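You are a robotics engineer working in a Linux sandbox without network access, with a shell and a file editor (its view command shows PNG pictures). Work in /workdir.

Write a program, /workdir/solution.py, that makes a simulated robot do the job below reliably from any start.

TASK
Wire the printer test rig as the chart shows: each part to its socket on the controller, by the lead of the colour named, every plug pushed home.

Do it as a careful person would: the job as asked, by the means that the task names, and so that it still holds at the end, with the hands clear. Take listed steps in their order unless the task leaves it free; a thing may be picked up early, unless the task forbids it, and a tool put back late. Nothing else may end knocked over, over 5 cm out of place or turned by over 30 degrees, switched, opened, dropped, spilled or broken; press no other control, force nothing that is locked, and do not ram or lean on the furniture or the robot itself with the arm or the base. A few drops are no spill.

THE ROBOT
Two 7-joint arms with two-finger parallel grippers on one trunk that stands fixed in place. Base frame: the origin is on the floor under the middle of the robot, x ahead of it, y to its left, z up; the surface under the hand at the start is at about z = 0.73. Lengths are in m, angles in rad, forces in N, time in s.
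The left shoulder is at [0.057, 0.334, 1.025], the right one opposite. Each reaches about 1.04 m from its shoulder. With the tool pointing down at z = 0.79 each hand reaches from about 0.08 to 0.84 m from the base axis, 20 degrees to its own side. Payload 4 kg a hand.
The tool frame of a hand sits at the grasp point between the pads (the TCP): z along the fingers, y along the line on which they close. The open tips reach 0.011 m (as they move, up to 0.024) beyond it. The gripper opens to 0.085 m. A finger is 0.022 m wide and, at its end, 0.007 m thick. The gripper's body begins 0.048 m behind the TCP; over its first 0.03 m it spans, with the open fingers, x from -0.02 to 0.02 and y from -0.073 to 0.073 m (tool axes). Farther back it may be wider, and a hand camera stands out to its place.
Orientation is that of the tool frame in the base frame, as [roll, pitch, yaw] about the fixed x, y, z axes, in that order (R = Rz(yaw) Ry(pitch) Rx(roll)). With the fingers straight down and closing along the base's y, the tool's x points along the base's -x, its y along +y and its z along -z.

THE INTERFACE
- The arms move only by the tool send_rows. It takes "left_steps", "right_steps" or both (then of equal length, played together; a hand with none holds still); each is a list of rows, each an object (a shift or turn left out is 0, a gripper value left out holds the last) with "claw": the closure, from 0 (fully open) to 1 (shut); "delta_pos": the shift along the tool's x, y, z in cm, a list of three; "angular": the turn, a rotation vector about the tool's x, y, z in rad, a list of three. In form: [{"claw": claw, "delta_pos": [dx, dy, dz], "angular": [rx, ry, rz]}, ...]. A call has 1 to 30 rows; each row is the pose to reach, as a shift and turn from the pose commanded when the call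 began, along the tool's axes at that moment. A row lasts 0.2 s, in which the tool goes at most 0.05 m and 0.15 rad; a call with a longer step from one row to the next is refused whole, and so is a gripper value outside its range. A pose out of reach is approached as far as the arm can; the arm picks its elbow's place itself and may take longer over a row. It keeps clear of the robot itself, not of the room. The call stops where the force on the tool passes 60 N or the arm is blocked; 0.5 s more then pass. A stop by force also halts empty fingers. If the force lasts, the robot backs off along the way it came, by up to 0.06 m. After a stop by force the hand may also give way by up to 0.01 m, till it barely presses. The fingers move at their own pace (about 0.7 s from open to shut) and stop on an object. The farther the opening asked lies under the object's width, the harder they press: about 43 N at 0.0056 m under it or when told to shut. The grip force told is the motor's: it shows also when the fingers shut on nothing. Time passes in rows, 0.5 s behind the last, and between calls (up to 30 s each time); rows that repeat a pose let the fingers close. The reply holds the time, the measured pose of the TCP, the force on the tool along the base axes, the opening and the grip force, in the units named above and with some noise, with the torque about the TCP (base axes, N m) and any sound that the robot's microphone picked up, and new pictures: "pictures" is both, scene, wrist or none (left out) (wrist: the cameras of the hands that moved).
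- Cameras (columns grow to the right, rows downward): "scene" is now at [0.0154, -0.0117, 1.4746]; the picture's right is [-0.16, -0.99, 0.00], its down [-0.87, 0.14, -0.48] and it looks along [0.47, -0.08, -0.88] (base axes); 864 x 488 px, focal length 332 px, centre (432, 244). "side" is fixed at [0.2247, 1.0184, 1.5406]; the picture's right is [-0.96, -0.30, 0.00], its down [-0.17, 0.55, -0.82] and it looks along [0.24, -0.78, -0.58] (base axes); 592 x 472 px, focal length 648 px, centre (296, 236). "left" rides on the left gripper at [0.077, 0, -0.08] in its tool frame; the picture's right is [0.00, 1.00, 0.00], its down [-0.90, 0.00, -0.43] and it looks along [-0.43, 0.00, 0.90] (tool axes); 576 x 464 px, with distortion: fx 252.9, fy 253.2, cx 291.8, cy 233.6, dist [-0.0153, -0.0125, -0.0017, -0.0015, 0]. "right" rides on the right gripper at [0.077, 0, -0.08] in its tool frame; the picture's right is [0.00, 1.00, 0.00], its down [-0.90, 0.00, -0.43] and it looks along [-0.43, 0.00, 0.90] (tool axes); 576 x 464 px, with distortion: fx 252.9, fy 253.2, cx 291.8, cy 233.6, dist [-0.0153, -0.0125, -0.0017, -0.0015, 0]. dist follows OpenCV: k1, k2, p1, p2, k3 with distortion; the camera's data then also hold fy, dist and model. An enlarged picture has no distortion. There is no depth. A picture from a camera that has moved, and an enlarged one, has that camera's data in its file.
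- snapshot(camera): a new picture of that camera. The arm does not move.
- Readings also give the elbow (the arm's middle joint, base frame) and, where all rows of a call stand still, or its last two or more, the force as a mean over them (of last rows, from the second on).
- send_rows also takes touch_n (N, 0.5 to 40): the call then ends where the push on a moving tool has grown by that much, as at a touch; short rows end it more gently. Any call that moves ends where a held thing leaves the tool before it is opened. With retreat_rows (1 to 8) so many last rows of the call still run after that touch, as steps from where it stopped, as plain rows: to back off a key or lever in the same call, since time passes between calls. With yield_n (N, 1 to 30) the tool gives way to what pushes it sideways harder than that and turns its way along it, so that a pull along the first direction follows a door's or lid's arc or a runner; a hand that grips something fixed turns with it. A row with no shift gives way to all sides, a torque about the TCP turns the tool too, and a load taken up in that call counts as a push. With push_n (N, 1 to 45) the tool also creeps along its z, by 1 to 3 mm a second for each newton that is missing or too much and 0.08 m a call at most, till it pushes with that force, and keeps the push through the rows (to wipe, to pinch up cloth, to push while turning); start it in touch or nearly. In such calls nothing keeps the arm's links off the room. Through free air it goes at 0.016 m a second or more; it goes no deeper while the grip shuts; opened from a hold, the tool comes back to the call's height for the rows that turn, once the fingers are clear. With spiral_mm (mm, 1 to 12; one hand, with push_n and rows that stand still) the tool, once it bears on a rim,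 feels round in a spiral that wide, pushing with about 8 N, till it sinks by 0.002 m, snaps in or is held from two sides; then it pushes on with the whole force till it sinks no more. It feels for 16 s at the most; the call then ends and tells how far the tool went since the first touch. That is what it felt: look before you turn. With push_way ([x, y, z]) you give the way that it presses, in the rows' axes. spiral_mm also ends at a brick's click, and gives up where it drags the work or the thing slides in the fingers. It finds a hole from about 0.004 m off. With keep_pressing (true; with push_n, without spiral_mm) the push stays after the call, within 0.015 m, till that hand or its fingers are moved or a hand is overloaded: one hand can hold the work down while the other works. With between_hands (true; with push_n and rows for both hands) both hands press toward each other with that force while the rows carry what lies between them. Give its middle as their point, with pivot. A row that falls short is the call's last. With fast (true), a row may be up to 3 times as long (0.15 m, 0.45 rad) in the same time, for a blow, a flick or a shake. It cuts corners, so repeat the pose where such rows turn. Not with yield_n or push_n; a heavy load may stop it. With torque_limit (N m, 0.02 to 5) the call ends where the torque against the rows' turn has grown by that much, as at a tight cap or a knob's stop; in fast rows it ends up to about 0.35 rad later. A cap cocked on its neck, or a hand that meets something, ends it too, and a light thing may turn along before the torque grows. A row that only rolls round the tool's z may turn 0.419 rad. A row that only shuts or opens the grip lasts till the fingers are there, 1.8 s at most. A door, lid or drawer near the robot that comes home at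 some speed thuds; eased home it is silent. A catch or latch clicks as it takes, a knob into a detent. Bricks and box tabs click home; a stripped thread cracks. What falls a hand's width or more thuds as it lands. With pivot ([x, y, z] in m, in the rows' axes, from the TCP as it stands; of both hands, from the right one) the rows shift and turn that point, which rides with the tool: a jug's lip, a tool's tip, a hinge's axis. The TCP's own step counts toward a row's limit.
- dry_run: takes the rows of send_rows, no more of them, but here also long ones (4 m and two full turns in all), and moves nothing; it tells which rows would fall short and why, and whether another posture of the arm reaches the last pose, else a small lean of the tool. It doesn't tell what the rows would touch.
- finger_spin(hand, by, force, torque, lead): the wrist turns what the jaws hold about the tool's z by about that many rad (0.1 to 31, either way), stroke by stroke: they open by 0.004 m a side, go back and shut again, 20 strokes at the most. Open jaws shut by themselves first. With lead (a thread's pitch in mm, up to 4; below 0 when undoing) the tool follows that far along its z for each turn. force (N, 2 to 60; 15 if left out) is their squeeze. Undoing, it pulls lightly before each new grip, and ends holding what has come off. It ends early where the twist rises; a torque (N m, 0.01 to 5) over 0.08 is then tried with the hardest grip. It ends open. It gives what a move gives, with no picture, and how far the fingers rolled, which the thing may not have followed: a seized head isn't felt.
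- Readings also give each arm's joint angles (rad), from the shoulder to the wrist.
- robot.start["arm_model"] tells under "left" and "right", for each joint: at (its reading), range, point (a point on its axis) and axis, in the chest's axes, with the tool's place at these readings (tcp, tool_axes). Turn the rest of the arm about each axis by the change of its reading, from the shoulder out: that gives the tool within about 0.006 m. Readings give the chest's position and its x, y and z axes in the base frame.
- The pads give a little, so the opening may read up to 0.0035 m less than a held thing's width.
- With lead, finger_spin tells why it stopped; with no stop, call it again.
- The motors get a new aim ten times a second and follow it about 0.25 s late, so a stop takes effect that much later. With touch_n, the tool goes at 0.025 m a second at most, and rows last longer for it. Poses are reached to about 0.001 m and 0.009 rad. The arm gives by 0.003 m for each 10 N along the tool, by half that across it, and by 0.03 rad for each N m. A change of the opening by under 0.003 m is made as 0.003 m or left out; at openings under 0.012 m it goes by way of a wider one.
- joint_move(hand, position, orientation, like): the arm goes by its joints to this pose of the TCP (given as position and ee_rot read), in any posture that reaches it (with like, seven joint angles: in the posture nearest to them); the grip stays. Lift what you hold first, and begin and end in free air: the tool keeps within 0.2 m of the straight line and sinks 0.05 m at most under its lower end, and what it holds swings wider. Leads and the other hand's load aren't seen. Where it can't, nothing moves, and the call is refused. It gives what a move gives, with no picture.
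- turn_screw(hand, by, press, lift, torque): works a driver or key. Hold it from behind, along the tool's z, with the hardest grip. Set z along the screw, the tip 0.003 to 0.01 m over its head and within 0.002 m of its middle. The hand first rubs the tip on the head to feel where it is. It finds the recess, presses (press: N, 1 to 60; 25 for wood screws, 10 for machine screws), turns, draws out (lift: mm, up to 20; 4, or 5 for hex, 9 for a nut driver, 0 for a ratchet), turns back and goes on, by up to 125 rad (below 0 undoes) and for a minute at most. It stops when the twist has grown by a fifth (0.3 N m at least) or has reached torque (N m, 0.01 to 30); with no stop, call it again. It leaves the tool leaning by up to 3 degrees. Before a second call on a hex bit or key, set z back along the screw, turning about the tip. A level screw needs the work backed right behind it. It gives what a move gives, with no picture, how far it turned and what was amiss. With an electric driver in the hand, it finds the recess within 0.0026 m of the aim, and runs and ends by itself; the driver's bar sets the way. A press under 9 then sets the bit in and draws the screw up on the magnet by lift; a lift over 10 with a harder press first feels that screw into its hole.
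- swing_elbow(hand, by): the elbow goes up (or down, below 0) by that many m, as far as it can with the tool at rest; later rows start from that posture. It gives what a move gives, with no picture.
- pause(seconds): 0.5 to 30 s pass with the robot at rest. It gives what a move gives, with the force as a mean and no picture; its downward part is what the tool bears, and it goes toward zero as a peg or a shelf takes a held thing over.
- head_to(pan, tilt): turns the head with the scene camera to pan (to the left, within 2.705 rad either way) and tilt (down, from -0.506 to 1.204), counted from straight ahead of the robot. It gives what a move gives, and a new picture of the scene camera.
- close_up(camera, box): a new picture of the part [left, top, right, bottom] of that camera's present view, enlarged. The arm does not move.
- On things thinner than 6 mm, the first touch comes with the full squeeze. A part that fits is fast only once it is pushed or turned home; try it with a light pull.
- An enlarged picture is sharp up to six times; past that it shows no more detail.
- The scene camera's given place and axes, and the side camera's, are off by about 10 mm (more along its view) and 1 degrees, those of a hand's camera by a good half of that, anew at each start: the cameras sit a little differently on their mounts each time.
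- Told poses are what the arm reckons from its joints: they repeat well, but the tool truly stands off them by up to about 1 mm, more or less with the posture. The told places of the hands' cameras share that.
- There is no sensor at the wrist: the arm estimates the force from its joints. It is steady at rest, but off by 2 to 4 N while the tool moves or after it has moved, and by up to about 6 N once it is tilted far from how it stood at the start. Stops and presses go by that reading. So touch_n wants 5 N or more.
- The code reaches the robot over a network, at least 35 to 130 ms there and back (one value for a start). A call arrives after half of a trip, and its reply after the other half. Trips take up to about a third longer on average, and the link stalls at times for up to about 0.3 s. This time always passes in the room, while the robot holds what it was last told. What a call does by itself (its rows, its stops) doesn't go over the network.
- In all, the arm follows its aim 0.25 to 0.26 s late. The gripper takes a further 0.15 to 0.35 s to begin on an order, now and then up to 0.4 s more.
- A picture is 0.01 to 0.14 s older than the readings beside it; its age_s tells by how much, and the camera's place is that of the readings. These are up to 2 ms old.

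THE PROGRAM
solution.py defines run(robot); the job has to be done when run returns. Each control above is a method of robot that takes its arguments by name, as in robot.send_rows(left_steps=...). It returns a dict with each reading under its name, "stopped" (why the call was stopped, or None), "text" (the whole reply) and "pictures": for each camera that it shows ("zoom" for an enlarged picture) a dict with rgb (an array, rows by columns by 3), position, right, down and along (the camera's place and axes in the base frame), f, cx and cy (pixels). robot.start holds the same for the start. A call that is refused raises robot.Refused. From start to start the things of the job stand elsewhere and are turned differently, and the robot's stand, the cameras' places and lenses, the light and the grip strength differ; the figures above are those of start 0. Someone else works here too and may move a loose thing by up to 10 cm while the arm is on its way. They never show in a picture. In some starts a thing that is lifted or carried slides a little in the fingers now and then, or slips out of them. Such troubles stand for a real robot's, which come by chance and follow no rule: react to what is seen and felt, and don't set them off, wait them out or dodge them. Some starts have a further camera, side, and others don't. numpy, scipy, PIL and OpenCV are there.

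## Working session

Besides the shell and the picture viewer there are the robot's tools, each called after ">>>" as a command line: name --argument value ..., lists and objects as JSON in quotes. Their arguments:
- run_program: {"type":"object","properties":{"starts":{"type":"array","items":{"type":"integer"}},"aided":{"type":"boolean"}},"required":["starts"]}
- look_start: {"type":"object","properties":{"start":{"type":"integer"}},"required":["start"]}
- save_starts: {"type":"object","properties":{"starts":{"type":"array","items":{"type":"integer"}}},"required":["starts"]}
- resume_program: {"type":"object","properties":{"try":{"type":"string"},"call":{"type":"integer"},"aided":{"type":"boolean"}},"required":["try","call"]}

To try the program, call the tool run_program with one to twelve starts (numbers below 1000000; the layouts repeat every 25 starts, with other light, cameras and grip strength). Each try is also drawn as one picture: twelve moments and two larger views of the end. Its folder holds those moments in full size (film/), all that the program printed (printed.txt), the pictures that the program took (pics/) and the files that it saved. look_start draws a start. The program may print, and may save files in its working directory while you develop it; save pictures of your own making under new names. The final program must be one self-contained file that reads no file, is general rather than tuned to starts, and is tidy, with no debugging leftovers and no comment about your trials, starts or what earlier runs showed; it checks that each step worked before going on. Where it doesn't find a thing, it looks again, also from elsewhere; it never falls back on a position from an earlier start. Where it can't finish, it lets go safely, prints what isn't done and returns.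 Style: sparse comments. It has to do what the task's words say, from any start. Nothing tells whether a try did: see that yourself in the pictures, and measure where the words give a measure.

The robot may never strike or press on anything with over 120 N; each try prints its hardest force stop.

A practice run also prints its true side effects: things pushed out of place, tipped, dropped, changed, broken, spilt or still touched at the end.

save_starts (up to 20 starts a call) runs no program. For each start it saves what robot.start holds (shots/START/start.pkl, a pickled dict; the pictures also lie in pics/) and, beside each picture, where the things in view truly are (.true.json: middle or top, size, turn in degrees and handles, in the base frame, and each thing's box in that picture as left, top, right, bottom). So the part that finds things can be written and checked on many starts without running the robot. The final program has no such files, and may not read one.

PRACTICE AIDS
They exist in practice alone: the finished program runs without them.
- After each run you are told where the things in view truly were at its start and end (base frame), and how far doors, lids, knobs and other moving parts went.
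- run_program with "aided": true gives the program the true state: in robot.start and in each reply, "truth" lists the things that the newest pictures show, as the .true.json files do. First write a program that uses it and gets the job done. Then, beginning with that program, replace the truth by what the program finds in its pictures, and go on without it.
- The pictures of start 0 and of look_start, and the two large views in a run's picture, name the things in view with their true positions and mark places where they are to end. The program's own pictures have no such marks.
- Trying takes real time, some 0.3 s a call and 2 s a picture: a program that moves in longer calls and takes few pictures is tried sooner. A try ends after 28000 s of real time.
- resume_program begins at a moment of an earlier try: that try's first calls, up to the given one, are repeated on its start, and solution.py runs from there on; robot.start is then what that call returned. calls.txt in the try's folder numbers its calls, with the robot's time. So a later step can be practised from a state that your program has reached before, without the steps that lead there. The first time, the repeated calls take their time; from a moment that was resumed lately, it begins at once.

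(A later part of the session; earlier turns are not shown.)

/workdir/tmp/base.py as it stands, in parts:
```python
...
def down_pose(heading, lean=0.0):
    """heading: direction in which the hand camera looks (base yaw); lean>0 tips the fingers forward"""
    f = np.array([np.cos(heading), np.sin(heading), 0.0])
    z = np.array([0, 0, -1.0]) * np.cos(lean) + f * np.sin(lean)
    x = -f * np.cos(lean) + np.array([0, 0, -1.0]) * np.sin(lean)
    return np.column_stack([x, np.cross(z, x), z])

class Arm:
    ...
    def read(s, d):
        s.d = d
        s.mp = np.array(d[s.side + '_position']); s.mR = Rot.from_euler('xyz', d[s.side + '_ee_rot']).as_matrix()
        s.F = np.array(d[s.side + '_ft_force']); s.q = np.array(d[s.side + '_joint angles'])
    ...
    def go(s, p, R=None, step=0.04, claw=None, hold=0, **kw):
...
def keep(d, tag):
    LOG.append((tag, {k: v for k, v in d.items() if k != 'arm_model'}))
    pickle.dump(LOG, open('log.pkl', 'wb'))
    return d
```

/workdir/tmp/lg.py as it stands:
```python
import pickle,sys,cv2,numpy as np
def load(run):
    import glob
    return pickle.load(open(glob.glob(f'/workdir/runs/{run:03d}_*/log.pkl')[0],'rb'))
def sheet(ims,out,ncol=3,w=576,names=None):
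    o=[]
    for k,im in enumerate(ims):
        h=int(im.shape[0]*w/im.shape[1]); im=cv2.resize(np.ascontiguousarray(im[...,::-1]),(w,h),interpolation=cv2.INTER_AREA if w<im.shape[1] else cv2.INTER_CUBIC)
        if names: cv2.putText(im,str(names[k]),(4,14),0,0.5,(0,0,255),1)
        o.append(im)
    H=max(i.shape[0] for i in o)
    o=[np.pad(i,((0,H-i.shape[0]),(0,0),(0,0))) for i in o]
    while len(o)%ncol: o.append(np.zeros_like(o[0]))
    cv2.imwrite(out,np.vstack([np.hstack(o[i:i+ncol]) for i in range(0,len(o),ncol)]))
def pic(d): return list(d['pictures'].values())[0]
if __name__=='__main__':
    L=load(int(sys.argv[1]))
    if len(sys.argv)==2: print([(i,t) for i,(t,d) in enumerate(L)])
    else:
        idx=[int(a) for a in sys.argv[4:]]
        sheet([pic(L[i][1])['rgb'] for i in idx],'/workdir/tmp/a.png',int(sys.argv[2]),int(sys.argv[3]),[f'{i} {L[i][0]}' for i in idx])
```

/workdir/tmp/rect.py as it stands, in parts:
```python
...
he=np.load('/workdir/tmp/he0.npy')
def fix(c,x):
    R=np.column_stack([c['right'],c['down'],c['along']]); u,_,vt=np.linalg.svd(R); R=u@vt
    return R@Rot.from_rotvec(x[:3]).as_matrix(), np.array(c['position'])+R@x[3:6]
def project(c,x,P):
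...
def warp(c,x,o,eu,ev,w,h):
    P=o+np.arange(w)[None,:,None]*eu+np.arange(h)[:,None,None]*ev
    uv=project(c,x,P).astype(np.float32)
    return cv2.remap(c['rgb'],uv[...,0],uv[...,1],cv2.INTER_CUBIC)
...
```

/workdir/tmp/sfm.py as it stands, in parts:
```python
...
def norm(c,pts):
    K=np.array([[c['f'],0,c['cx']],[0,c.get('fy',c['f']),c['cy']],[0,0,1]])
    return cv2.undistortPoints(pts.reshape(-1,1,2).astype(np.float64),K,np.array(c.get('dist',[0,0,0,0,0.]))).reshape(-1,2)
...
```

View /workdir/tmp/a.png

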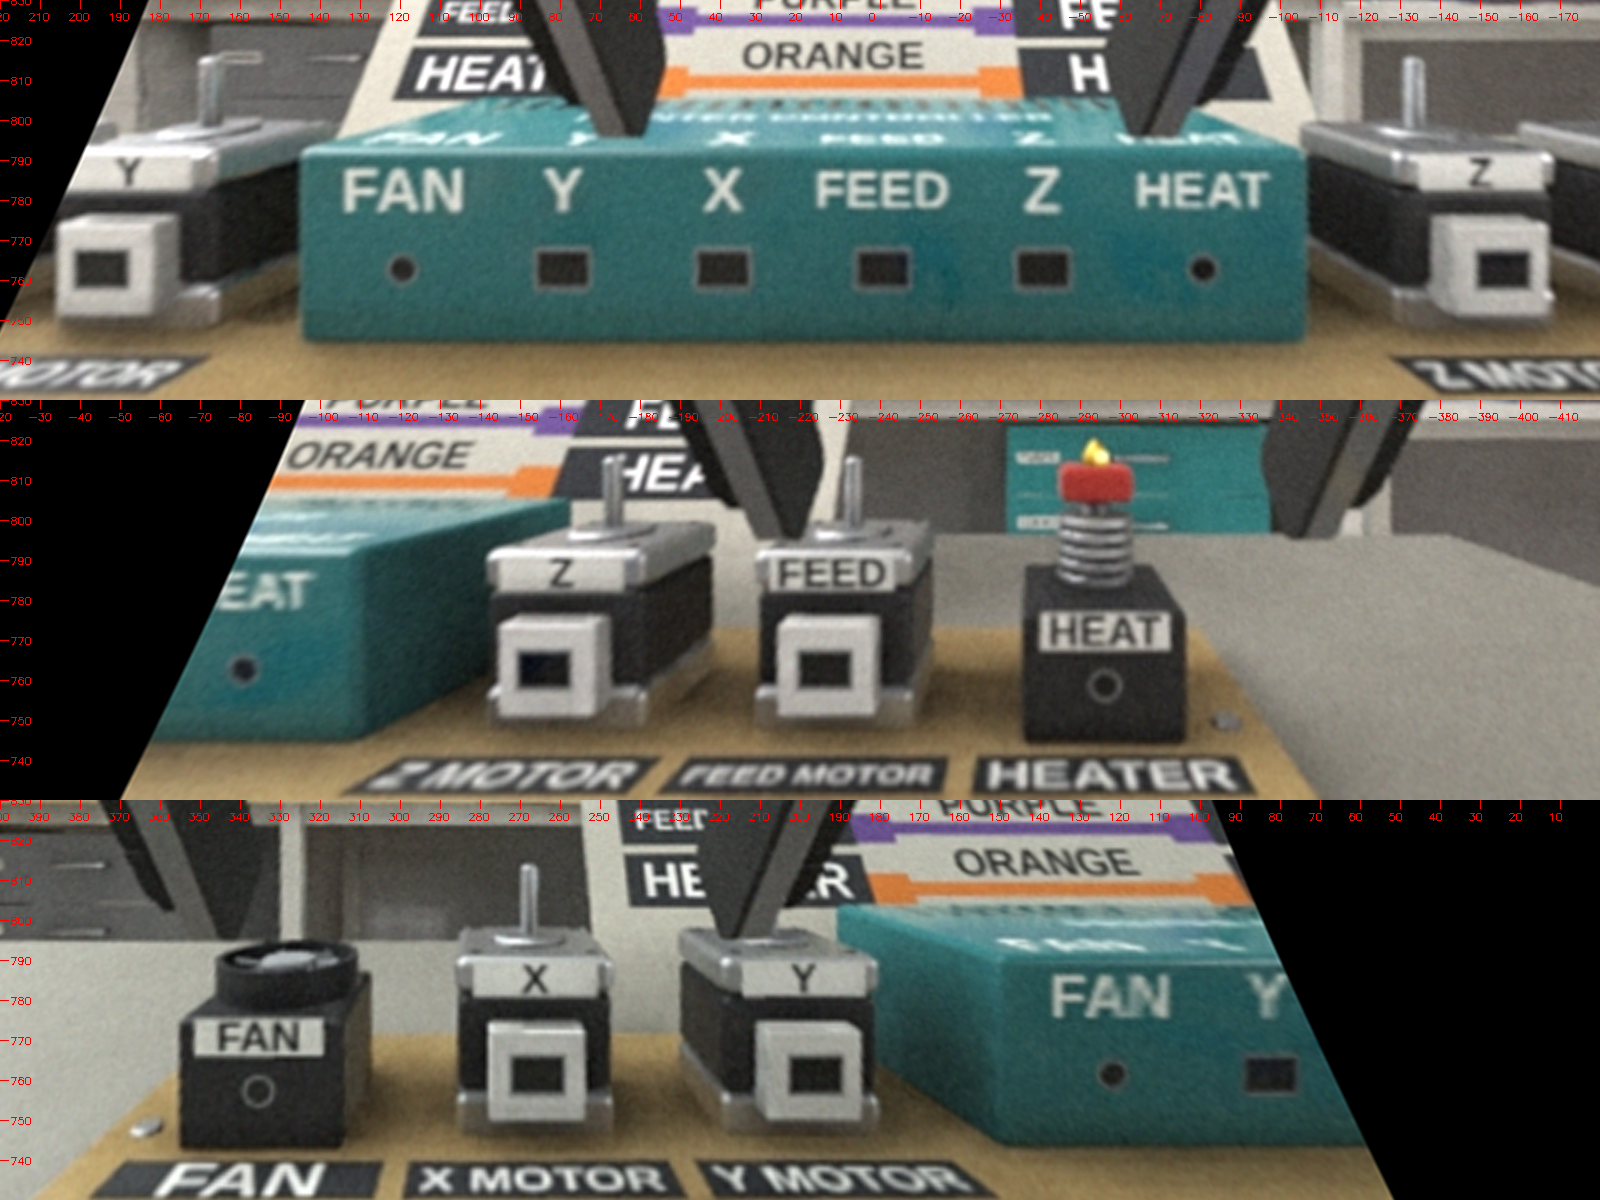

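```bash
cd /workdir/tmp; cat > rect3.py <<'E'
from rect import *
L=load(3)
def grid(im,du,c):
    im=im.copy()
    for k in range(-40,41,5):
        x=int(round(c[0]+k/1000/du)); cv2.line(im,(x,0),(x,8),(255,0,0),1); cv2.putText(im,f'{k}',(x-8,20),0,0.35,(255,0,0),1)
        y=int(round(c[1]+k/1000/du)); cv2.line(im,(0,y),(8,y),(255,0,0),1); cv2.putText(im,f'{k}',(10,y+4),0,0.35,(255,0,0),1)
    return im
s=0.0001
o=[]
for i,p,yaw in [(23,(0.603,-0.158),-7),(24,(0.595,-0.234),-7),(26,(0.627,-0.093),-1)]:
    a=np.radians(yaw); f=np.array([np.cos(a),np.sin(a),0]); l=np.array([-np.sin(a),np.cos(a),0]); row=[]
    for z in (0.7445,0.7415,0.7375):
        row.append(grid(warp(pic(L[i][1]),he[0],np.array([*p,z])-f*0.029+l*0.018,f*s,-l*s,580,360),s,(290,180)))
    o.append(np.hstack(row))
cv2.imwrite('/workdir/tmp/a.png',np.vstack(o)[...,::-1])
# chart corners from scene and side
import pickle
d=pickle.load(open('/workdir/shots/0/start.pkl','rb'))
def ray(c,u,v):
    r=c['along']+c['right']*(u-c['cx'])/c['f']+c['down']*(v-c['cy'])/c['f']; return c['position'],r/np.linalg.norm(r)
def tri(rs):
    A=sum(np.eye(3)-np.outer(r,r) for p,r in rs); b=sum((np.eye(3)-np.outer(r,r))@p for p,r in rs); return np.linalg.solve(A,b)
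P=d['pictures']
print(tri([ray(P['scene'],285,32),ray(P['side'],27,168)]),tri([ray(P['scene'],445,19),ray(P['side'],157,75)]),tri([ray(P['scene'],312,147),ray(P['side'],118,297)]))
E
python3 rect3.py
```

```text
[0.95886246 0.21827236 0.98622307] [ 0.91924793 -0.19452595  1.00343953] [0.81747509 0.22791822 0.73159134]
```

View /workdir/tmp/a.png

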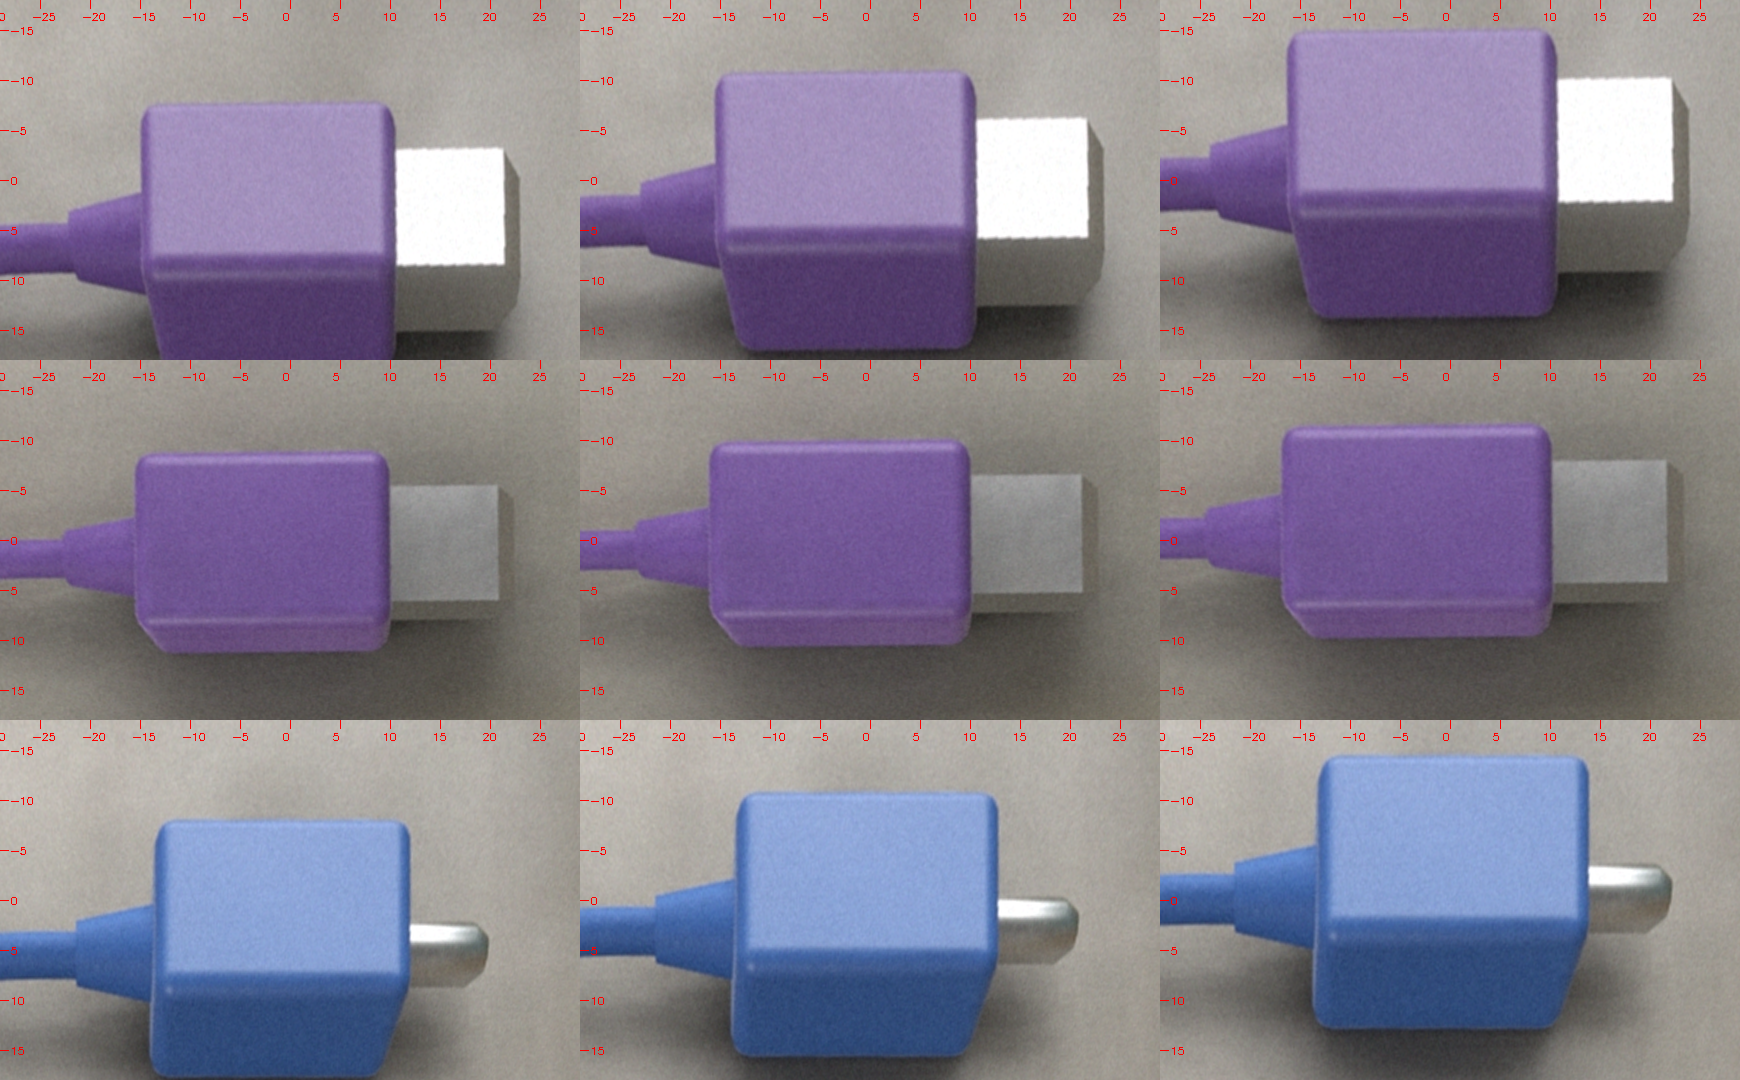

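```bash
cd /workdir; cat >> tmp/base.py <<'E'
def proj(c, P):
    d = np.array(P) - c['position']
    return c['cx'] + c['f'] * (d @ c['right']) / (d @ c['along']), c['cy'] + c['f'] * (d @ c['down']) / (d @ c['along'])
def cam_of(A):
    R = A.R
    return dict(position=A.p + R @ [0.077, 0, -0.08], right=R @ [0, 1, 0], down=R @ [-0.9026, 0, -0.4304], along=R @ [-0.4304, 0, 0.9026], f=252.9, cx=291.8, cy=233.6)
def zoom(robot, A, P, k, tag):
    u, v = proj(cam_of(A), P); w, h = 288 / k, 232 / k
    u = min(max(u, w), 576 - w); v = min(max(v, h), 464 - h)
    return keep(robot.close_up(camera=A.side, box=[int(u - w), int(v - h), int(u + w), int(v + h)]), tag)
def claw(A, c, n=3, **kw):
    d = A.r.send_rows(**{A.side + '_steps': [{'claw': c}] * n}, **kw); A.read(d)
    print('claw', c, d[A.side + '_opening'], d[A.side + '_grasp_force'], A.F, A.mp); return d
def extra(d):
    return [l for l in d['text'].split('\n') if not l.startswith(('left_', 'right_', 'chest', 'head', 'time_s', 'left joints', 'right joints'))]
def plugs(d, col):
    return [t for t in d.get('truth', []) if t['name'] == col + ' lead plug']
E
cat tmp/base.py > solution.py; cat >> solution.py <<'E'
def run(robot):
    R, L = Arm(robot, 'right'), Arm(robot, 'left')
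    L.go([0.40, 0.55, 1.05])
    R.go([0.40, -0.3, 0.775], down_pose(0), claw=0.79)
    d = R.go([0.40, -0.3, 0.74], step=0.003, touch_n=5); print(extra(d))
    R.go([0.40, -0.3, 0.775], down_pose(0), claw=0.6)
    d = R.go([0.40, -0.3, 0.74], step=0.003, touch_n=5); print(extra(d))
    R.go([0.40, -0.3, 0.80])
    a = np.radians(-7); f = np.array([np.cos(a), np.sin(a), 0])
    g = np.array([0.62, -0.275, 0]) - f * 0.0045
    R.go(g + [0, 0, 0.80], down_pose(a), claw=0.6)
    keep(R.go(g + [0, 0, 0.7555], step=0.02, hold=2, pictures='wrist'), 'pre')
    zoom(robot, R, g + [0, 0, 0.742], 3, 'prez')
    keep(claw(R, 1.0, pictures='wrist'), 'shut')
    d = zoom(robot, R, g + [0, 0, 0.742], 3, 'shutz'); print(plugs(d, 'yellow'))
    R.go(g + [0, 0, 0.79], step=0.02)
    S = np.array([0.691, 0.0198 - 0.175, 0.7555 + 0.025])
    d = keep(R.go(S - [0.028 + 0.012, 0, 0], down_pose(0), step=0.02, hold=2, pictures='both'), 'stand'); print(plugs(d, 'yellow'))
    zoom(robot, R, [0.675, S[1], 0.762], 3, 'standz')
    for dy, dz in [(0, 0.003), (0, 0.002), (0.002, 0), (0.0012, 0), (0, 0.0012), (0, 0)]:
        R.go(S + [-0.028 - 0.003, dy, dz], step=0.005, hold=2)
        d = R.go(S + [-0.028 + 0.008, dy, dz], step=0.001, touch_n=7); print('TRY', dy, dz, R.mp - S, extra(d))
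        d = zoom(robot, R, [0.675, S[1], 0.762], 3, f'try{dy},{dz}'); print(plugs(d, 'yellow'))
        if R.mp[0] - S[0] > -0.0235: break
        R.go(R.mp - [0.005, 0, 0], step=0.005)
    for k in range(14):
        d = R.go(R.p + [0.0012, 0, 0], hold=2); print(R.mp - S, d.get('right_mean force'), extra(d))
        if R.F[0] < -45: break
    d = zoom(robot, R, [0.675, S[1], 0.762], 3, f'home'); print(plugs(d, 'yellow'))
    R.go(R.mp - [0.001, 0, 0], hold=2)
    claw(R, 0.62)
    d = keep(R.go(R.p + [0, 0, 0.05], step=0.02, pictures='both'), 'left'); print(plugs(d, 'yellow'))
    keep(robot.snapshot(camera='side'), 'side')
E
```

```text
(no output)
```

>>> run_program --starts '[0]' --aided true

```text
start 0: the program ran to its end; ended at 71 s after 57 calls; force stops 0; side effects: none; picture: runs/004_start0/film.png
truly, at the start (base frame, m): blue test lead middle [0.53, -0.053, 0.733]; blue lead plug middle [0.629, -0.017, 0.737], turned -91.0 degrees; blue lead plug middle [0.627, -0.093, 0.737], turned -91.0 degrees; red test lead middle [0.476, 0.11, 0.733]; red lead plug middle [0.582, 0.128, 0.737], turned -101.0 degrees; red lead plug middle [0.567, 0.053, 0.737], turned -101.0 degrees; green test lead middle [0.426, 0.314, 0.733]; green lead plug middle [0.507, 0.384, 0.737], turned -70.0 degrees; green lead plug middle [0.533, 0.313, 0.737], turned -70.0 degrees; yellow test lead middle [0.516, -0.3, 0.733]; yellow lead plug middle [0.62, -0.275, 0.737], turned -97.0 degrees; yellow lead plug middle [0.61, -0.351, 0.737], turned -97.0 degrees; purple test lead middle [0.5, -0.185, 0.733]; purple lead plug middle [0.603, -0.158, 0.737], turned -97.0 degrees; purple lead plug middle [0.595, -0.234, 0.737], turned -97.0 degrees;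 orange test lead middle [0.437, 0.224, 0.733]
truly, at the end (base frame, m): blue test lead middle [0.53, -0.053, 0.733]; blue lead plug middle [0.629, -0.017, 0.737], turned -91.0 degrees; blue lead plug middle [0.627, -0.093, 0.737], turned -91.0 degrees; red test lead middle [0.476, 0.11, 0.733]; red lead plug middle [0.582, 0.128, 0.737], turned -101.0 degrees; red lead plug middle [0.567, 0.053, 0.737], turned -101.0 degrees; green test lead middle [0.426, 0.314, 0.733]; green lead plug middle [0.507, 0.384, 0.737], turned -70.0 degrees; green lead plug middle [0.533, 0.313, 0.737], turned -70.0 degrees; yellow test lead middle [0.56, -0.221, 0.742]; yellow lead plug middle [0.674, -0.155, 0.762], turned -90.0 degrees; yellow lead plug middle [0.613, -0.348, 0.737], turned -136.0 degrees; purple test lead middle [0.5, -0.185, 0.733]; purple lead plug middle [0.603, -0.158, 0.737], turned -97.0 degrees; purple lead plug middle [0.595, -0.234, 0.737], turned -97.0 degrees; orange test lead middle [0.437, 0.224, 0.733]
t_elbow: [0.0911, 0.608, 1.3393]
right_position: [0.6691, -0.1553, 0.7817]
right_ee_rot: [3.14, -0.002, 3.142]
right_ft_force: [-10.0, -0.2, 5.2]
right_mean force: [-9.99, -0.22, 5.22]
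right_torque: [-0.2, -0.15, -0.02]
right_opening: 0.018
right_grasp_force: 42.9
right_joint angles: [0.047, 1.1, -0.569, 1.038, 0.553, 1.143, 2.56]
right_elbow: [0.4332, -0.3189, 1.2192]
right joints allow a turn about the tool's z of: [6.283, -0.698]
chest position: [-0.0001, 0.0001, 1.0249]
chest axes: [[1.0, 0.0, 0.0003], [0.0, 1.0, 0.0], [-0.0003, 0.0, 1.0]]
head pan, tilt: [-0.162, 1.07]
[-0.0219 -0.0001  0.0012] [-9.99, -0.22, 5.22] []
[65.2] right go [ 0.6703 -0.1553  0.7817] err [-1.2  0.1  0.1] 0.003 F [-11.6  -1.4   5.8] open 0.018 stop None
[-2.19000000e-02 -2.77555756e-17  1.30000000e-03] [-11.6, -1.45, 5.91] []
[{'name': 'yellow lead plug', 'centre': [0.674, -0.155, 0.763], 'size': [0.018, 0.014, 0.047], 'yaw': -90.0, 'tilt': 88, 'foot_top_z': [0.755, 0.77]}, {'name': 'yellow lead plug', 'centre': [0.613, -0.348, 0.737], 'size': [0.018, 0.014, 0.047], 'yaw': -136.0, 'tilt': 90, 'foot_top_z': [0.73, 0.744]}]
[66.5] right go [ 0.6681 -0.1552  0.7818] err [ 1.   0.  -0.1] 0.002 F [-7.4 -0.2  4.2] open 0.018 stop None
claw 0.62 0.0329 0.0 [-0.7  0.5 -0.3] [ 0.669  -0.1553  0.7816]
[70.4] right go [ 0.6681 -0.1552  0.8318] err [ 3.7  0.6 -2. ] 0.002 F [ 0.3 -0.2  0.2] open 0.0329 stop None
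time_s: 70.4
left_position: [0.3995, 0.5493, 1.05]
left_ee_rot: [3.141, 0.0, 3.138]
left_ft_force: [-0.6, -1.8, -1.4]
left_torque: [0.5, -0.16, 0.06]
left_opening: 0.0852
left_grasp_force: 0.0
left_joint angles: [-1.415, 0.742, -1.618, 1.546, 0.742, 1.62, 2.972]
left_elbow: [0.091, 0.6079, 1.34]
right_position: [0.6718, -0.1546, 0.8298]
right_ee_rot: [3.14, 0.0, -3.141]
right_ft_force: [0.3, -0.2, 0.2]
right_torque: [-0.16, 0.04, -0.02]
right_opening: 0.0329
right_grasp_force: 0.0
right_joint angles: [0.049, 1.045, -0.588, 0.991, 0.531, 1.236, 2.581]
right_elbow: [0.4221, -0.3189, 1.239]
right joints allow a turn about the tool's z of: [6.283, -0.524]
chest position: [0.0002, 0.0001, 1.0249]
chest axes: [[1.0, 0.0, 0.0], [0.0, 1.0, 0.0], [0.0, 0.0, 1.0]]
head pan, tilt: [-0.162, 1.07]
[{'name': 'yellow lead plug', 'centre': [0.674, -0.155, 0.762], 'size': [0.018, 0.014, 0.047], 'yaw': -90.0, 'tilt': 89, 'foot_top_z': [0.755, 0.77]}, {'name': 'yellow lead plug', 'centre': [0.613, -0.348, 0.737], 'size': [0.018, 0.014, 0.047], 'yaw': -136.0, 'tilt': 90, 'foot_top_z': [0.73, 0.744]}]
```

```bash
cd /workdir; grep -v -E '^(left|right|chest|head|time_s)' runs/004_start0/printed.txt | cut -c1-330; python3 tmp/lg.py 4
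```

```text
[2.7] left go [0.4  0.55 1.05] err [-0.5 -0.6 -0.1] 0.000 F [ 0.3 -1.3 -0.7] open 0.0852 stop None
[5.7] right go [ 0.4   -0.3    0.775] err [1.2 0.6 0.6] 0.003 F [ 0.1  0.8 -1.1] open 0.0175 stop None
[8.0] right go [ 0.4  -0.3   0.74] err [ 0.8  1.2 14.4] 0.003 F [-0.2  2.9 -0.5] open 0.0175 stop stopped in row 9 (right hand): the force on the tool changed by as much as was asked; the commanded pose now lies on the row's line, as far along as the tool got
stopped in row 9 (right hand): the force on the tool changed by as much as was asked; the commanded pose now lies on the row's line, as far along as the tool got
["stopped in row 9 (right hand): the force on the tool changed by as much as was asked; the commanded pose now lies on the row's line, as far along as the tool got"]
[9.4] right go [ 0.4   -0.3    0.775] err [ 0.3 -0.5  0.2] 0.003 F [ 1.6  2.2 -0.5] open 0.0343 stop None
[11.8] right go [ 0.4  -0.3   0.74] err [ 0.3 -0.6 13.4] 0.003 F [-0.8  2.8  0.5] open 0.0343 stop stopped in row 9 (right hand): the force on the tool changed by as much as was asked; the commanded pose now lies on the row's line, as far along as the tool got
stopped in row 9 (right hand): the force on the tool changed by as much as was asked; the commanded pose now lies on the row's line, as far along as the tool got
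["stopped in row 9 (right hand): the force on the tool changed by as much as was asked; the commanded pose now lies on the row's line, as far along as the tool got"]
[12.8] right go [ 0.4 -0.3  0.8] err [-0.2  0.1 -0.3] 0.002 F [ 0.8  2.7 -0.9] open 0.0343 stop None
[15.3] right go [ 0.6155 -0.2745  0.8   ] err [-0.2 -0.7  1.1] 0.008 F [-1.7  3.1  0. ] open 0.0343 stop None
[16.9] right go [ 0.6155 -0.2745  0.7555] err [-0.6 -1.1  0.8] 0.007 F [-0.5  1.6  0.1] open 0.0343 stop None
claw 1.0 0.018 43.0 [-0.6  1.   0.1] [ 0.6148 -0.276   0.7563]
[{'name': 'yellow lead plug', 'centre': [0.62, -0.276, 0.737], 'size': [0.018, 0.014, 0.047], 'yaw': -98.0, 'tilt': 90, 'foot_top_z': [0.73, 0.744]}, {'name': 'yellow lead plug', 'centre': [0.61, -0.351, 0.737], 'size': [0.018, 0.014, 0.047], 'yaw': -97.0, 'tilt': 90, 'foot_top_z': [0.73, 0.744]}]
[19.9] right go [ 0.6155 -0.2745  0.79  ] err [-0.6 -1.1  1.3] 0.006 F [-1.2  1.6  0.1] open 0.018 stop None
[22.3] right go [ 0.651  -0.1552  0.7805] err [-0.9 -1.3  0.9] 0.007 F [ 0.2  2.3 -0.9] open 0.018 stop None
[{'name': 'yellow lead plug', 'centre': [0.656, -0.157, 0.762], 'size': [0.018, 0.014, 0.047], 'yaw': -91.0, 'tilt': 90, 'foot_top_z': [0.755, 0.769]}, {'name': 'yellow lead plug', 'centre': [0.613, -0.348, 0.737], 'size': [0.018, 0.014, 0.047], 'yaw': -132.0, 'tilt': 90, 'foot_top_z': [0.73, 0.744]}]
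[23.8] right go [ 0.66   -0.1552  0.7835] err [-1.3 -1.1  1. ] 0.007 F [-0.3  2.7 -1.3] open 0.018 stop None
[26.0] right go [ 0.671  -0.1552  0.7835] err [-6.9 -0.5 -1.7] 0.002 F [ 0.3  4.7 -7.8] open 0.018 stop stopped in row 8 (right hand): the force on the tool changed by as much as was asked; the commanded pose now lies on the row's line, as far along as the tool got
stopped in row 8 (right hand): the force on the tool changed by as much as was asked; the commanded pose now lies on the row's line, as far along as the tool got
TRY 0 0.003 [-0.0269 -0.0005  0.0013] ["stopped in row 8 (right hand): the force on the tool changed by as much as was asked; the commanded pose now lies on the row's line, as far along as the tool got"]
[{'name': 'yellow lead plug', 'centre': [0.669, -0.155, 0.763], 'size': [0.018, 0.014, 0.047], 'yaw': -90.0, 'tilt': 89, 'foot_top_z': [0.755, 0.77]}, {'name': 'yellow lead plug', 'centre': [0.613, -0.348, 0.737], 'size': [0.018, 0.014, 0.047], 'yaw': -135.0, 'tilt': 90, 'foot_top_z': [0.73, 0.744]}]
[27.8] right go [ 0.6591 -0.1557  0.7818] err [-0.9 -0.8  2. ] 0.004 F [-1.1  2.3 -3. ] open 0.018 stop None
[29.0] right go [ 0.66   -0.1552  0.7825] err [-0.9 -0.5  2.1] 0.004 F [-1.   2.6 -3.2] open 0.018 stop None
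[31.0] right go [ 0.671  -0.1552  0.7825] err [-8.2 -0.5 -0.3] 0.003 F [-1.   2.2 -6.7] open 0.018 stop stopped in row 7 (right hand): the force on the tool changed by as much as was asked; the commanded pose now lies on the row's line, as far along as the tool got
stopped in row 7 (right hand): the force on the tool changed by as much as was asked; the commanded pose now lies on the row's line, as far along as the tool got
TRY 0 0.002 [-0.0282 -0.0005  0.0017] ["stopped in row 7 (right hand): the force on the tool changed by as much as was asked; the commanded pose now lies on the row's line, as far along as the tool got"]
[{'name': 'yellow lead plug', 'centre': [0.668, -0.156, 0.763], 'size': [0.018, 0.014, 0.047], 'yaw': -90.0, 'tilt': 88, 'foot_top_z': [0.755, 0.771]}, {'name': 'yellow lead plug', 'centre': [0.613, -0.348, 0.737], 'size': [0.018, 0.014, 0.047], 'yaw': -135.0, 'tilt': 90, 'foot_top_z': [0.73, 0.744]}]
[32.1] right go [ 0.6578 -0.1557  0.7822] err [0.1 0.  2.5] 0.003 F [-0.9  0.6 -1.9] open 0.018 stop None
[33.2] right go [ 0.66   -0.1532  0.7805] err [-0.4  0.3  2.2] 0.003 F [-0.1  0.2 -1.2] open 0.018 stop None
[35.0] right go [ 0.671  -0.1532  0.7805] err [-9.9  0.4  2.4] 0.004 F [-0.7 -0.2 -1.3] open 0.018 stop stopped in row 6 (right hand): the force on the tool changed by as much as was asked; the commanded pose now lies on the row's line, as far along as the tool got
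stopped in row 6 (right hand): the force on the tool changed by as much as was asked; the commanded pose now lies on the row's line, as far along as the tool got
TRY 0.002 0 [-0.0299  0.0024  0.0024] ["stopped in row 6 (right hand): the force on the tool changed by as much as was asked; the commanded pose now lies on the row's line, as far along as the tool got"]
[{'name': 'yellow lead plug', 'centre': [0.666, -0.153, 0.764], 'size': [0.018, 0.014, 0.047], 'yaw': -90.0, 'tilt': 88, 'foot_top_z': [0.756, 0.771]}, {'name': 'yellow lead plug', 'centre': [0.613, -0.348, 0.737], 'size': [0.018, 0.014, 0.047], 'yaw': -135.0, 'tilt': 90, 'foot_top_z': [0.73, 0.744]}]
[36.0] right go [ 0.6561 -0.1528  0.7829] err [ 0.2 -0.2 -0.2] 0.010 F [ 0.4  0.2 -0.7] open 0.018 stop None
[37.2] right go [ 0.66   -0.154   0.7805] err [-0.1 -0.1 -0.1] 0.008 F [ 0.5  0.6 -0.5] open 0.018 stop None
[38.8] right go [ 0.671  -0.154   0.7805] err [-8.4 -0.7  1.2] 0.012 F [ 0.8 -0.3  0.4] open 0.018 stop stopped in row 5 (right hand): the force on the tool changed by as much as was asked; the commanded pose now lies on the row's line, as far along as the tool got
stopped in row 5 (right hand): the force on the tool changed by as much as was asked; the commanded pose now lies on the row's line, as far along as the tool got
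TRY 0.0012 0 [-0.0284  0.0005  0.0012] ["stopped in row 5 (right hand): the force on the tool changed by as much as was asked; the commanded pose now lies on the row's line, as far along as the tool got"]
[{'name': 'yellow lead plug', 'centre': [0.668, -0.155, 0.762], 'size': [0.018, 0.014, 0.047], 'yaw': -90.0, 'tilt': 89, 'foot_top_z': [0.755, 0.77]}, {'name': 'yellow lead plug', 'centre': [0.613, -0.348, 0.737], 'size': [0.018, 0.014, 0.047], 'yaw': -135.0, 'tilt': 90, 'foot_top_z': [0.73, 0.744]}]
[39.8] right go [ 0.6576 -0.1547  0.7817] err [ 0.1  0.2 -1.4] 0.002 F [ 0.3  0.  -0.5] open 0.018 stop None
[41.0] right go [ 0.66   -0.1552  0.7817] err [-0.4  0.2 -1.3] 0.004 F [ 0.8 -0.1  0.1] open 0.018 stop None
[42.6] right go [ 0.671  -0.1552  0.7817] err [-7.5  0.4  0. ] 0.001 F [1.  0.7 1.3] open 0.018 stop stopped in row 5 (right hand): the force on the tool changed by as much as was asked; the commanded pose now lies on the row's line, as far along as the tool got
stopped in row 5 (right hand): the force on the tool changed by as much as was asked; the commanded pose now lies on the row's line, as far along as the tool got
TRY 0 0.0012 [-0.0275  0.0004  0.0012] ["stopped in row 5 (right hand): the force on the tool changed by as much as was asked; the commanded pose now lies on the row's line, as far along as the tool got"]
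[{'name': 'yellow lead plug', 'centre': [0.669, -0.155, 0.762], 'size': [0.018, 0.014, 0.047], 'yaw': -90.0, 'tilt': 89, 'foot_top_z': [0.755, 0.77]}, {'name': 'yellow lead plug', 'centre': [0.613, -0.348, 0.737], 'size': [0.018, 0.014, 0.047], 'yaw': -135.0, 'tilt': 90, 'foot_top_z': [0.73, 0.744]}]
[43.7] right go [ 0.6585 -0.1548  0.7817] err [-1.  -0.2 -1.6] 0.003 F [-0.3  1.5  0. ] open 0.018 stop None
[44.8] right go [ 0.66   -0.1552  0.7805] err [-1.5  0.1 -1.1] 0.003 F [ 0.1  1.3 -0.3] open 0.018 stop None
[47.1] right go [ 0.671  -0.1552  0.7805] err [-8.5  0.3 -0.4] 0.007 F [-0.6  0.  -0.1] open 0.018 stop stopped in row 8 (right hand): the force on the tool changed by as much as was asked; the commanded pose now lies on the row's line, as far along as the tool got
stopped in row 8 (right hand): the force on the tool changed by as much as was asked; the commanded pose now lies on the row's line, as far along as the tool got
TRY 0 0 [-0.0285  0.0003 -0.0004] ["stopped in row 8 (right hand): the force on the tool changed by as much as was asked; the commanded pose now lies on the row's line, as far along as the tool got"]
[{'name': 'yellow lead plug', 'centre': [0.668, -0.155, 0.761], 'size': [0.018, 0.014, 0.047], 'yaw': -90.0, 'tilt': 89, 'foot_top_z': [0.753, 0.768]}, {'name': 'yellow lead plug', 'centre': [0.613, -0.348, 0.737], 'size': [0.018, 0.014, 0.047], 'yaw': -136.0, 'tilt': 90, 'foot_top_z': [0.73, 0.744]}]
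[48.9] right go [ 0.6575 -0.1549  0.7801] err [-0.4 -0.2 -0.1] 0.010 F [-0.1  0.5 -0.9] open 0.018 stop None
[50.0] right go [ 0.6587 -0.1549  0.7801] err [ 0.  -0.4  0.1] 0.010 F [-0.5  0.6 -0.7] open 0.018 stop None
[-0.0323 -0.0001 -0.0003] [-0.43, 0.61, -0.69] []
[51.2] right go [ 0.6599 -0.1549  0.7801] err [-0.2 -0.5  0. ] 0.010 F [-0.6  0.4 -0.6] open 0.018 stop None
[-0.0313 -0.0002 -0.0004] [-0.51, 0.32, -0.57] []
[52.4] right go [ 0.6611 -0.1549  0.7801] err [ 0.2 -0.8  0.5] 0.010 F [-0.6  0.7 -0.5] open 0.018 stop None
[-2.97e-02 -5.00e-04  1.00e-04] [-0.57, 0.6, -0.51] []
[53.6] right go [ 0.6623 -0.1549  0.7801] err [-0.4 -1.   0.3] 0.010 F [-0.6  0.7 -0.2] open 0.018 stop None
[-2.91e-02 -7.00e-04 -1.00e-04] [-0.54, 0.64, -0.18] []
[54.7] right go [ 0.6635 -0.1549  0.7801] err [-0.2 -0.4  1.5] 0.011 F [-0.8 -0.6  2.1] open 0.018 stop None
[-0.0277 -0.0001  0.0011] [-1.06, -0.59, 1.98] []
[55.9] right go [ 0.6647 -0.1549  0.7801] err [-1.2 -0.4  1.5] 0.010 F [-2.5 -0.4  2.2] open 0.018 stop None
[-0.0275 -0.0001  0.0011] [-2.5, -0.41, 2.27] []
[57.1] right go [ 0.6659 -0.1549  0.7801] err [-1.2 -0.1  1.3] 0.009 F [-3.3 -0.3  2.6] open 0.018 stop None
[-0.0263  0.0002  0.0009] [-3.31, -0.37, 2.64] []
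[58.2] right go [ 0.6671 -0.1549  0.7801] err [-1.9 -0.1  1.4] 0.009 F [-5.  -0.7  2.9] open 0.018 stop None
[-0.0258  0.0002  0.001 ] [-4.94, -0.67, 2.92] []
[59.4] right go [ 0.6683 -0.1549  0.7801] err [-1.4 -0.3  1.7] 0.009 F [-3.9 -0.3  3.5] open 0.018 stop None
[-2.41000000e-02 -2.77555756e-17  1.30000000e-03] [-3.95, -0.29, 3.39] []
[60.5] right go [ 0.6695 -0.1549  0.7801] err [-2.3 -0.3  1.8] 0.009 F [-4.9 -0.4  3.9] open 0.018 stop None
[-2.38000000e-02 -2.77555756e-17  1.40000000e-03] [-4.97, -0.47, 4.03] []
[61.7] right go [ 0.6707 -0.1549  0.7801] err [-2.7 -0.3  1.8] 0.010 F [-7.4 -0.6  4.5] open 0.018 stop None
[-2.30000000e-02 -2.77555756e-17  1.40000000e-03] [-7.18, -0.55, 4.38] []
[62.9] right go [ 0.6719 -0.1549  0.7801] err [-3.4 -0.3  1.8] 0.010 F [-8.2 -0.6  4.8] open 0.018 stop None
[-2.25000000e-02 -2.77555756e-17  1.40000000e-03] [-8.23, -0.63, 4.79] []
[64.1] right go [ 0.6731 -0.1549  0.7801] err [-4.  -0.4  1.6] 0.008 F [-10.   -0.2   5.2] open 0.018 stop None
[-0.0219 -0.0001  0.0012] [-9.99, -0.22, 5.22] []
[65.2] right go [ 0.6703 -0.1553  0.7817] err [-1.2  0.1  0.1] 0.003 F [-11.6  -1.4   5.8] open 0.018 stop None
[-2.19000000e-02 -2.77555756e-17  1.30000000e-03] [-11.6, -1.45, 5.91] []
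[{'name': 'yellow lead plug', 'centre': [0.674, -0.155, 0.763], 'size': [0.018, 0.014, 0.047], 'yaw': -90.0, 'tilt': 88, 'foot_top_z': [0.755, 0.77]}, {'name': 'yellow lead plug', 'centre': [0.613, -0.348, 0.737], 'size': [0.018, 0.014, 0.047], 'yaw': -136.0, 'tilt': 90, 'foot_top_z': [0.73, 0.744]}]
[66.5] right go [ 0.6681 -0.1552  0.7818] err [ 1.   0.  -0.1] 0.002 F [-7.4 -0.2  4.2] open 0.018 stop None
claw 0.62 0.0329 0.0 [-0.7  0.5 -0.3] [ 0.669  -0.1553  0.7816]
[70.4] right go [ 0.6681 -0.1552  0.8318] err [ 3.7  0.6 -2. ] 0.002 F [ 0.3 -0.2  0.2] open 0.0329 stop None
[{'name': 'yellow lead plug', 'centre': [0.674, -0.155, 0.762], 'size': [0.018, 0.014, 0.047], 'yaw': -90.0, 'tilt': 89, 'foot_top_z': [0.755, 0.77]}, {'name': 'yellow lead plug', 'centre': [0.613, -0.348, 0.737], 'size': [0.018, 0.014, 0.047], 'yaw': -136.0, 'tilt': 90, 'foot_top_z': [0.73, 0.744]}]
[(0, 'pre'), (1, 'prez'), (2, 'shut'), (3, 'shutz'), (4, 'stand'), (5, 'standz'), (6, 'try0,0.003'), (7, 'try0,0.002'), (8, 'try0.002,0'), (9, 'try0.0012,0'), (10, 'try0,0.0012'), (11, 'try0,0'), (12, 'home'), (13, 'left'), (14, 'side')]
```

```bash
cd /workdir; python3 tmp/lg.py 4 3 576 0 1 3 4 5 6 12 13 14
```

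```text
(no output)
```

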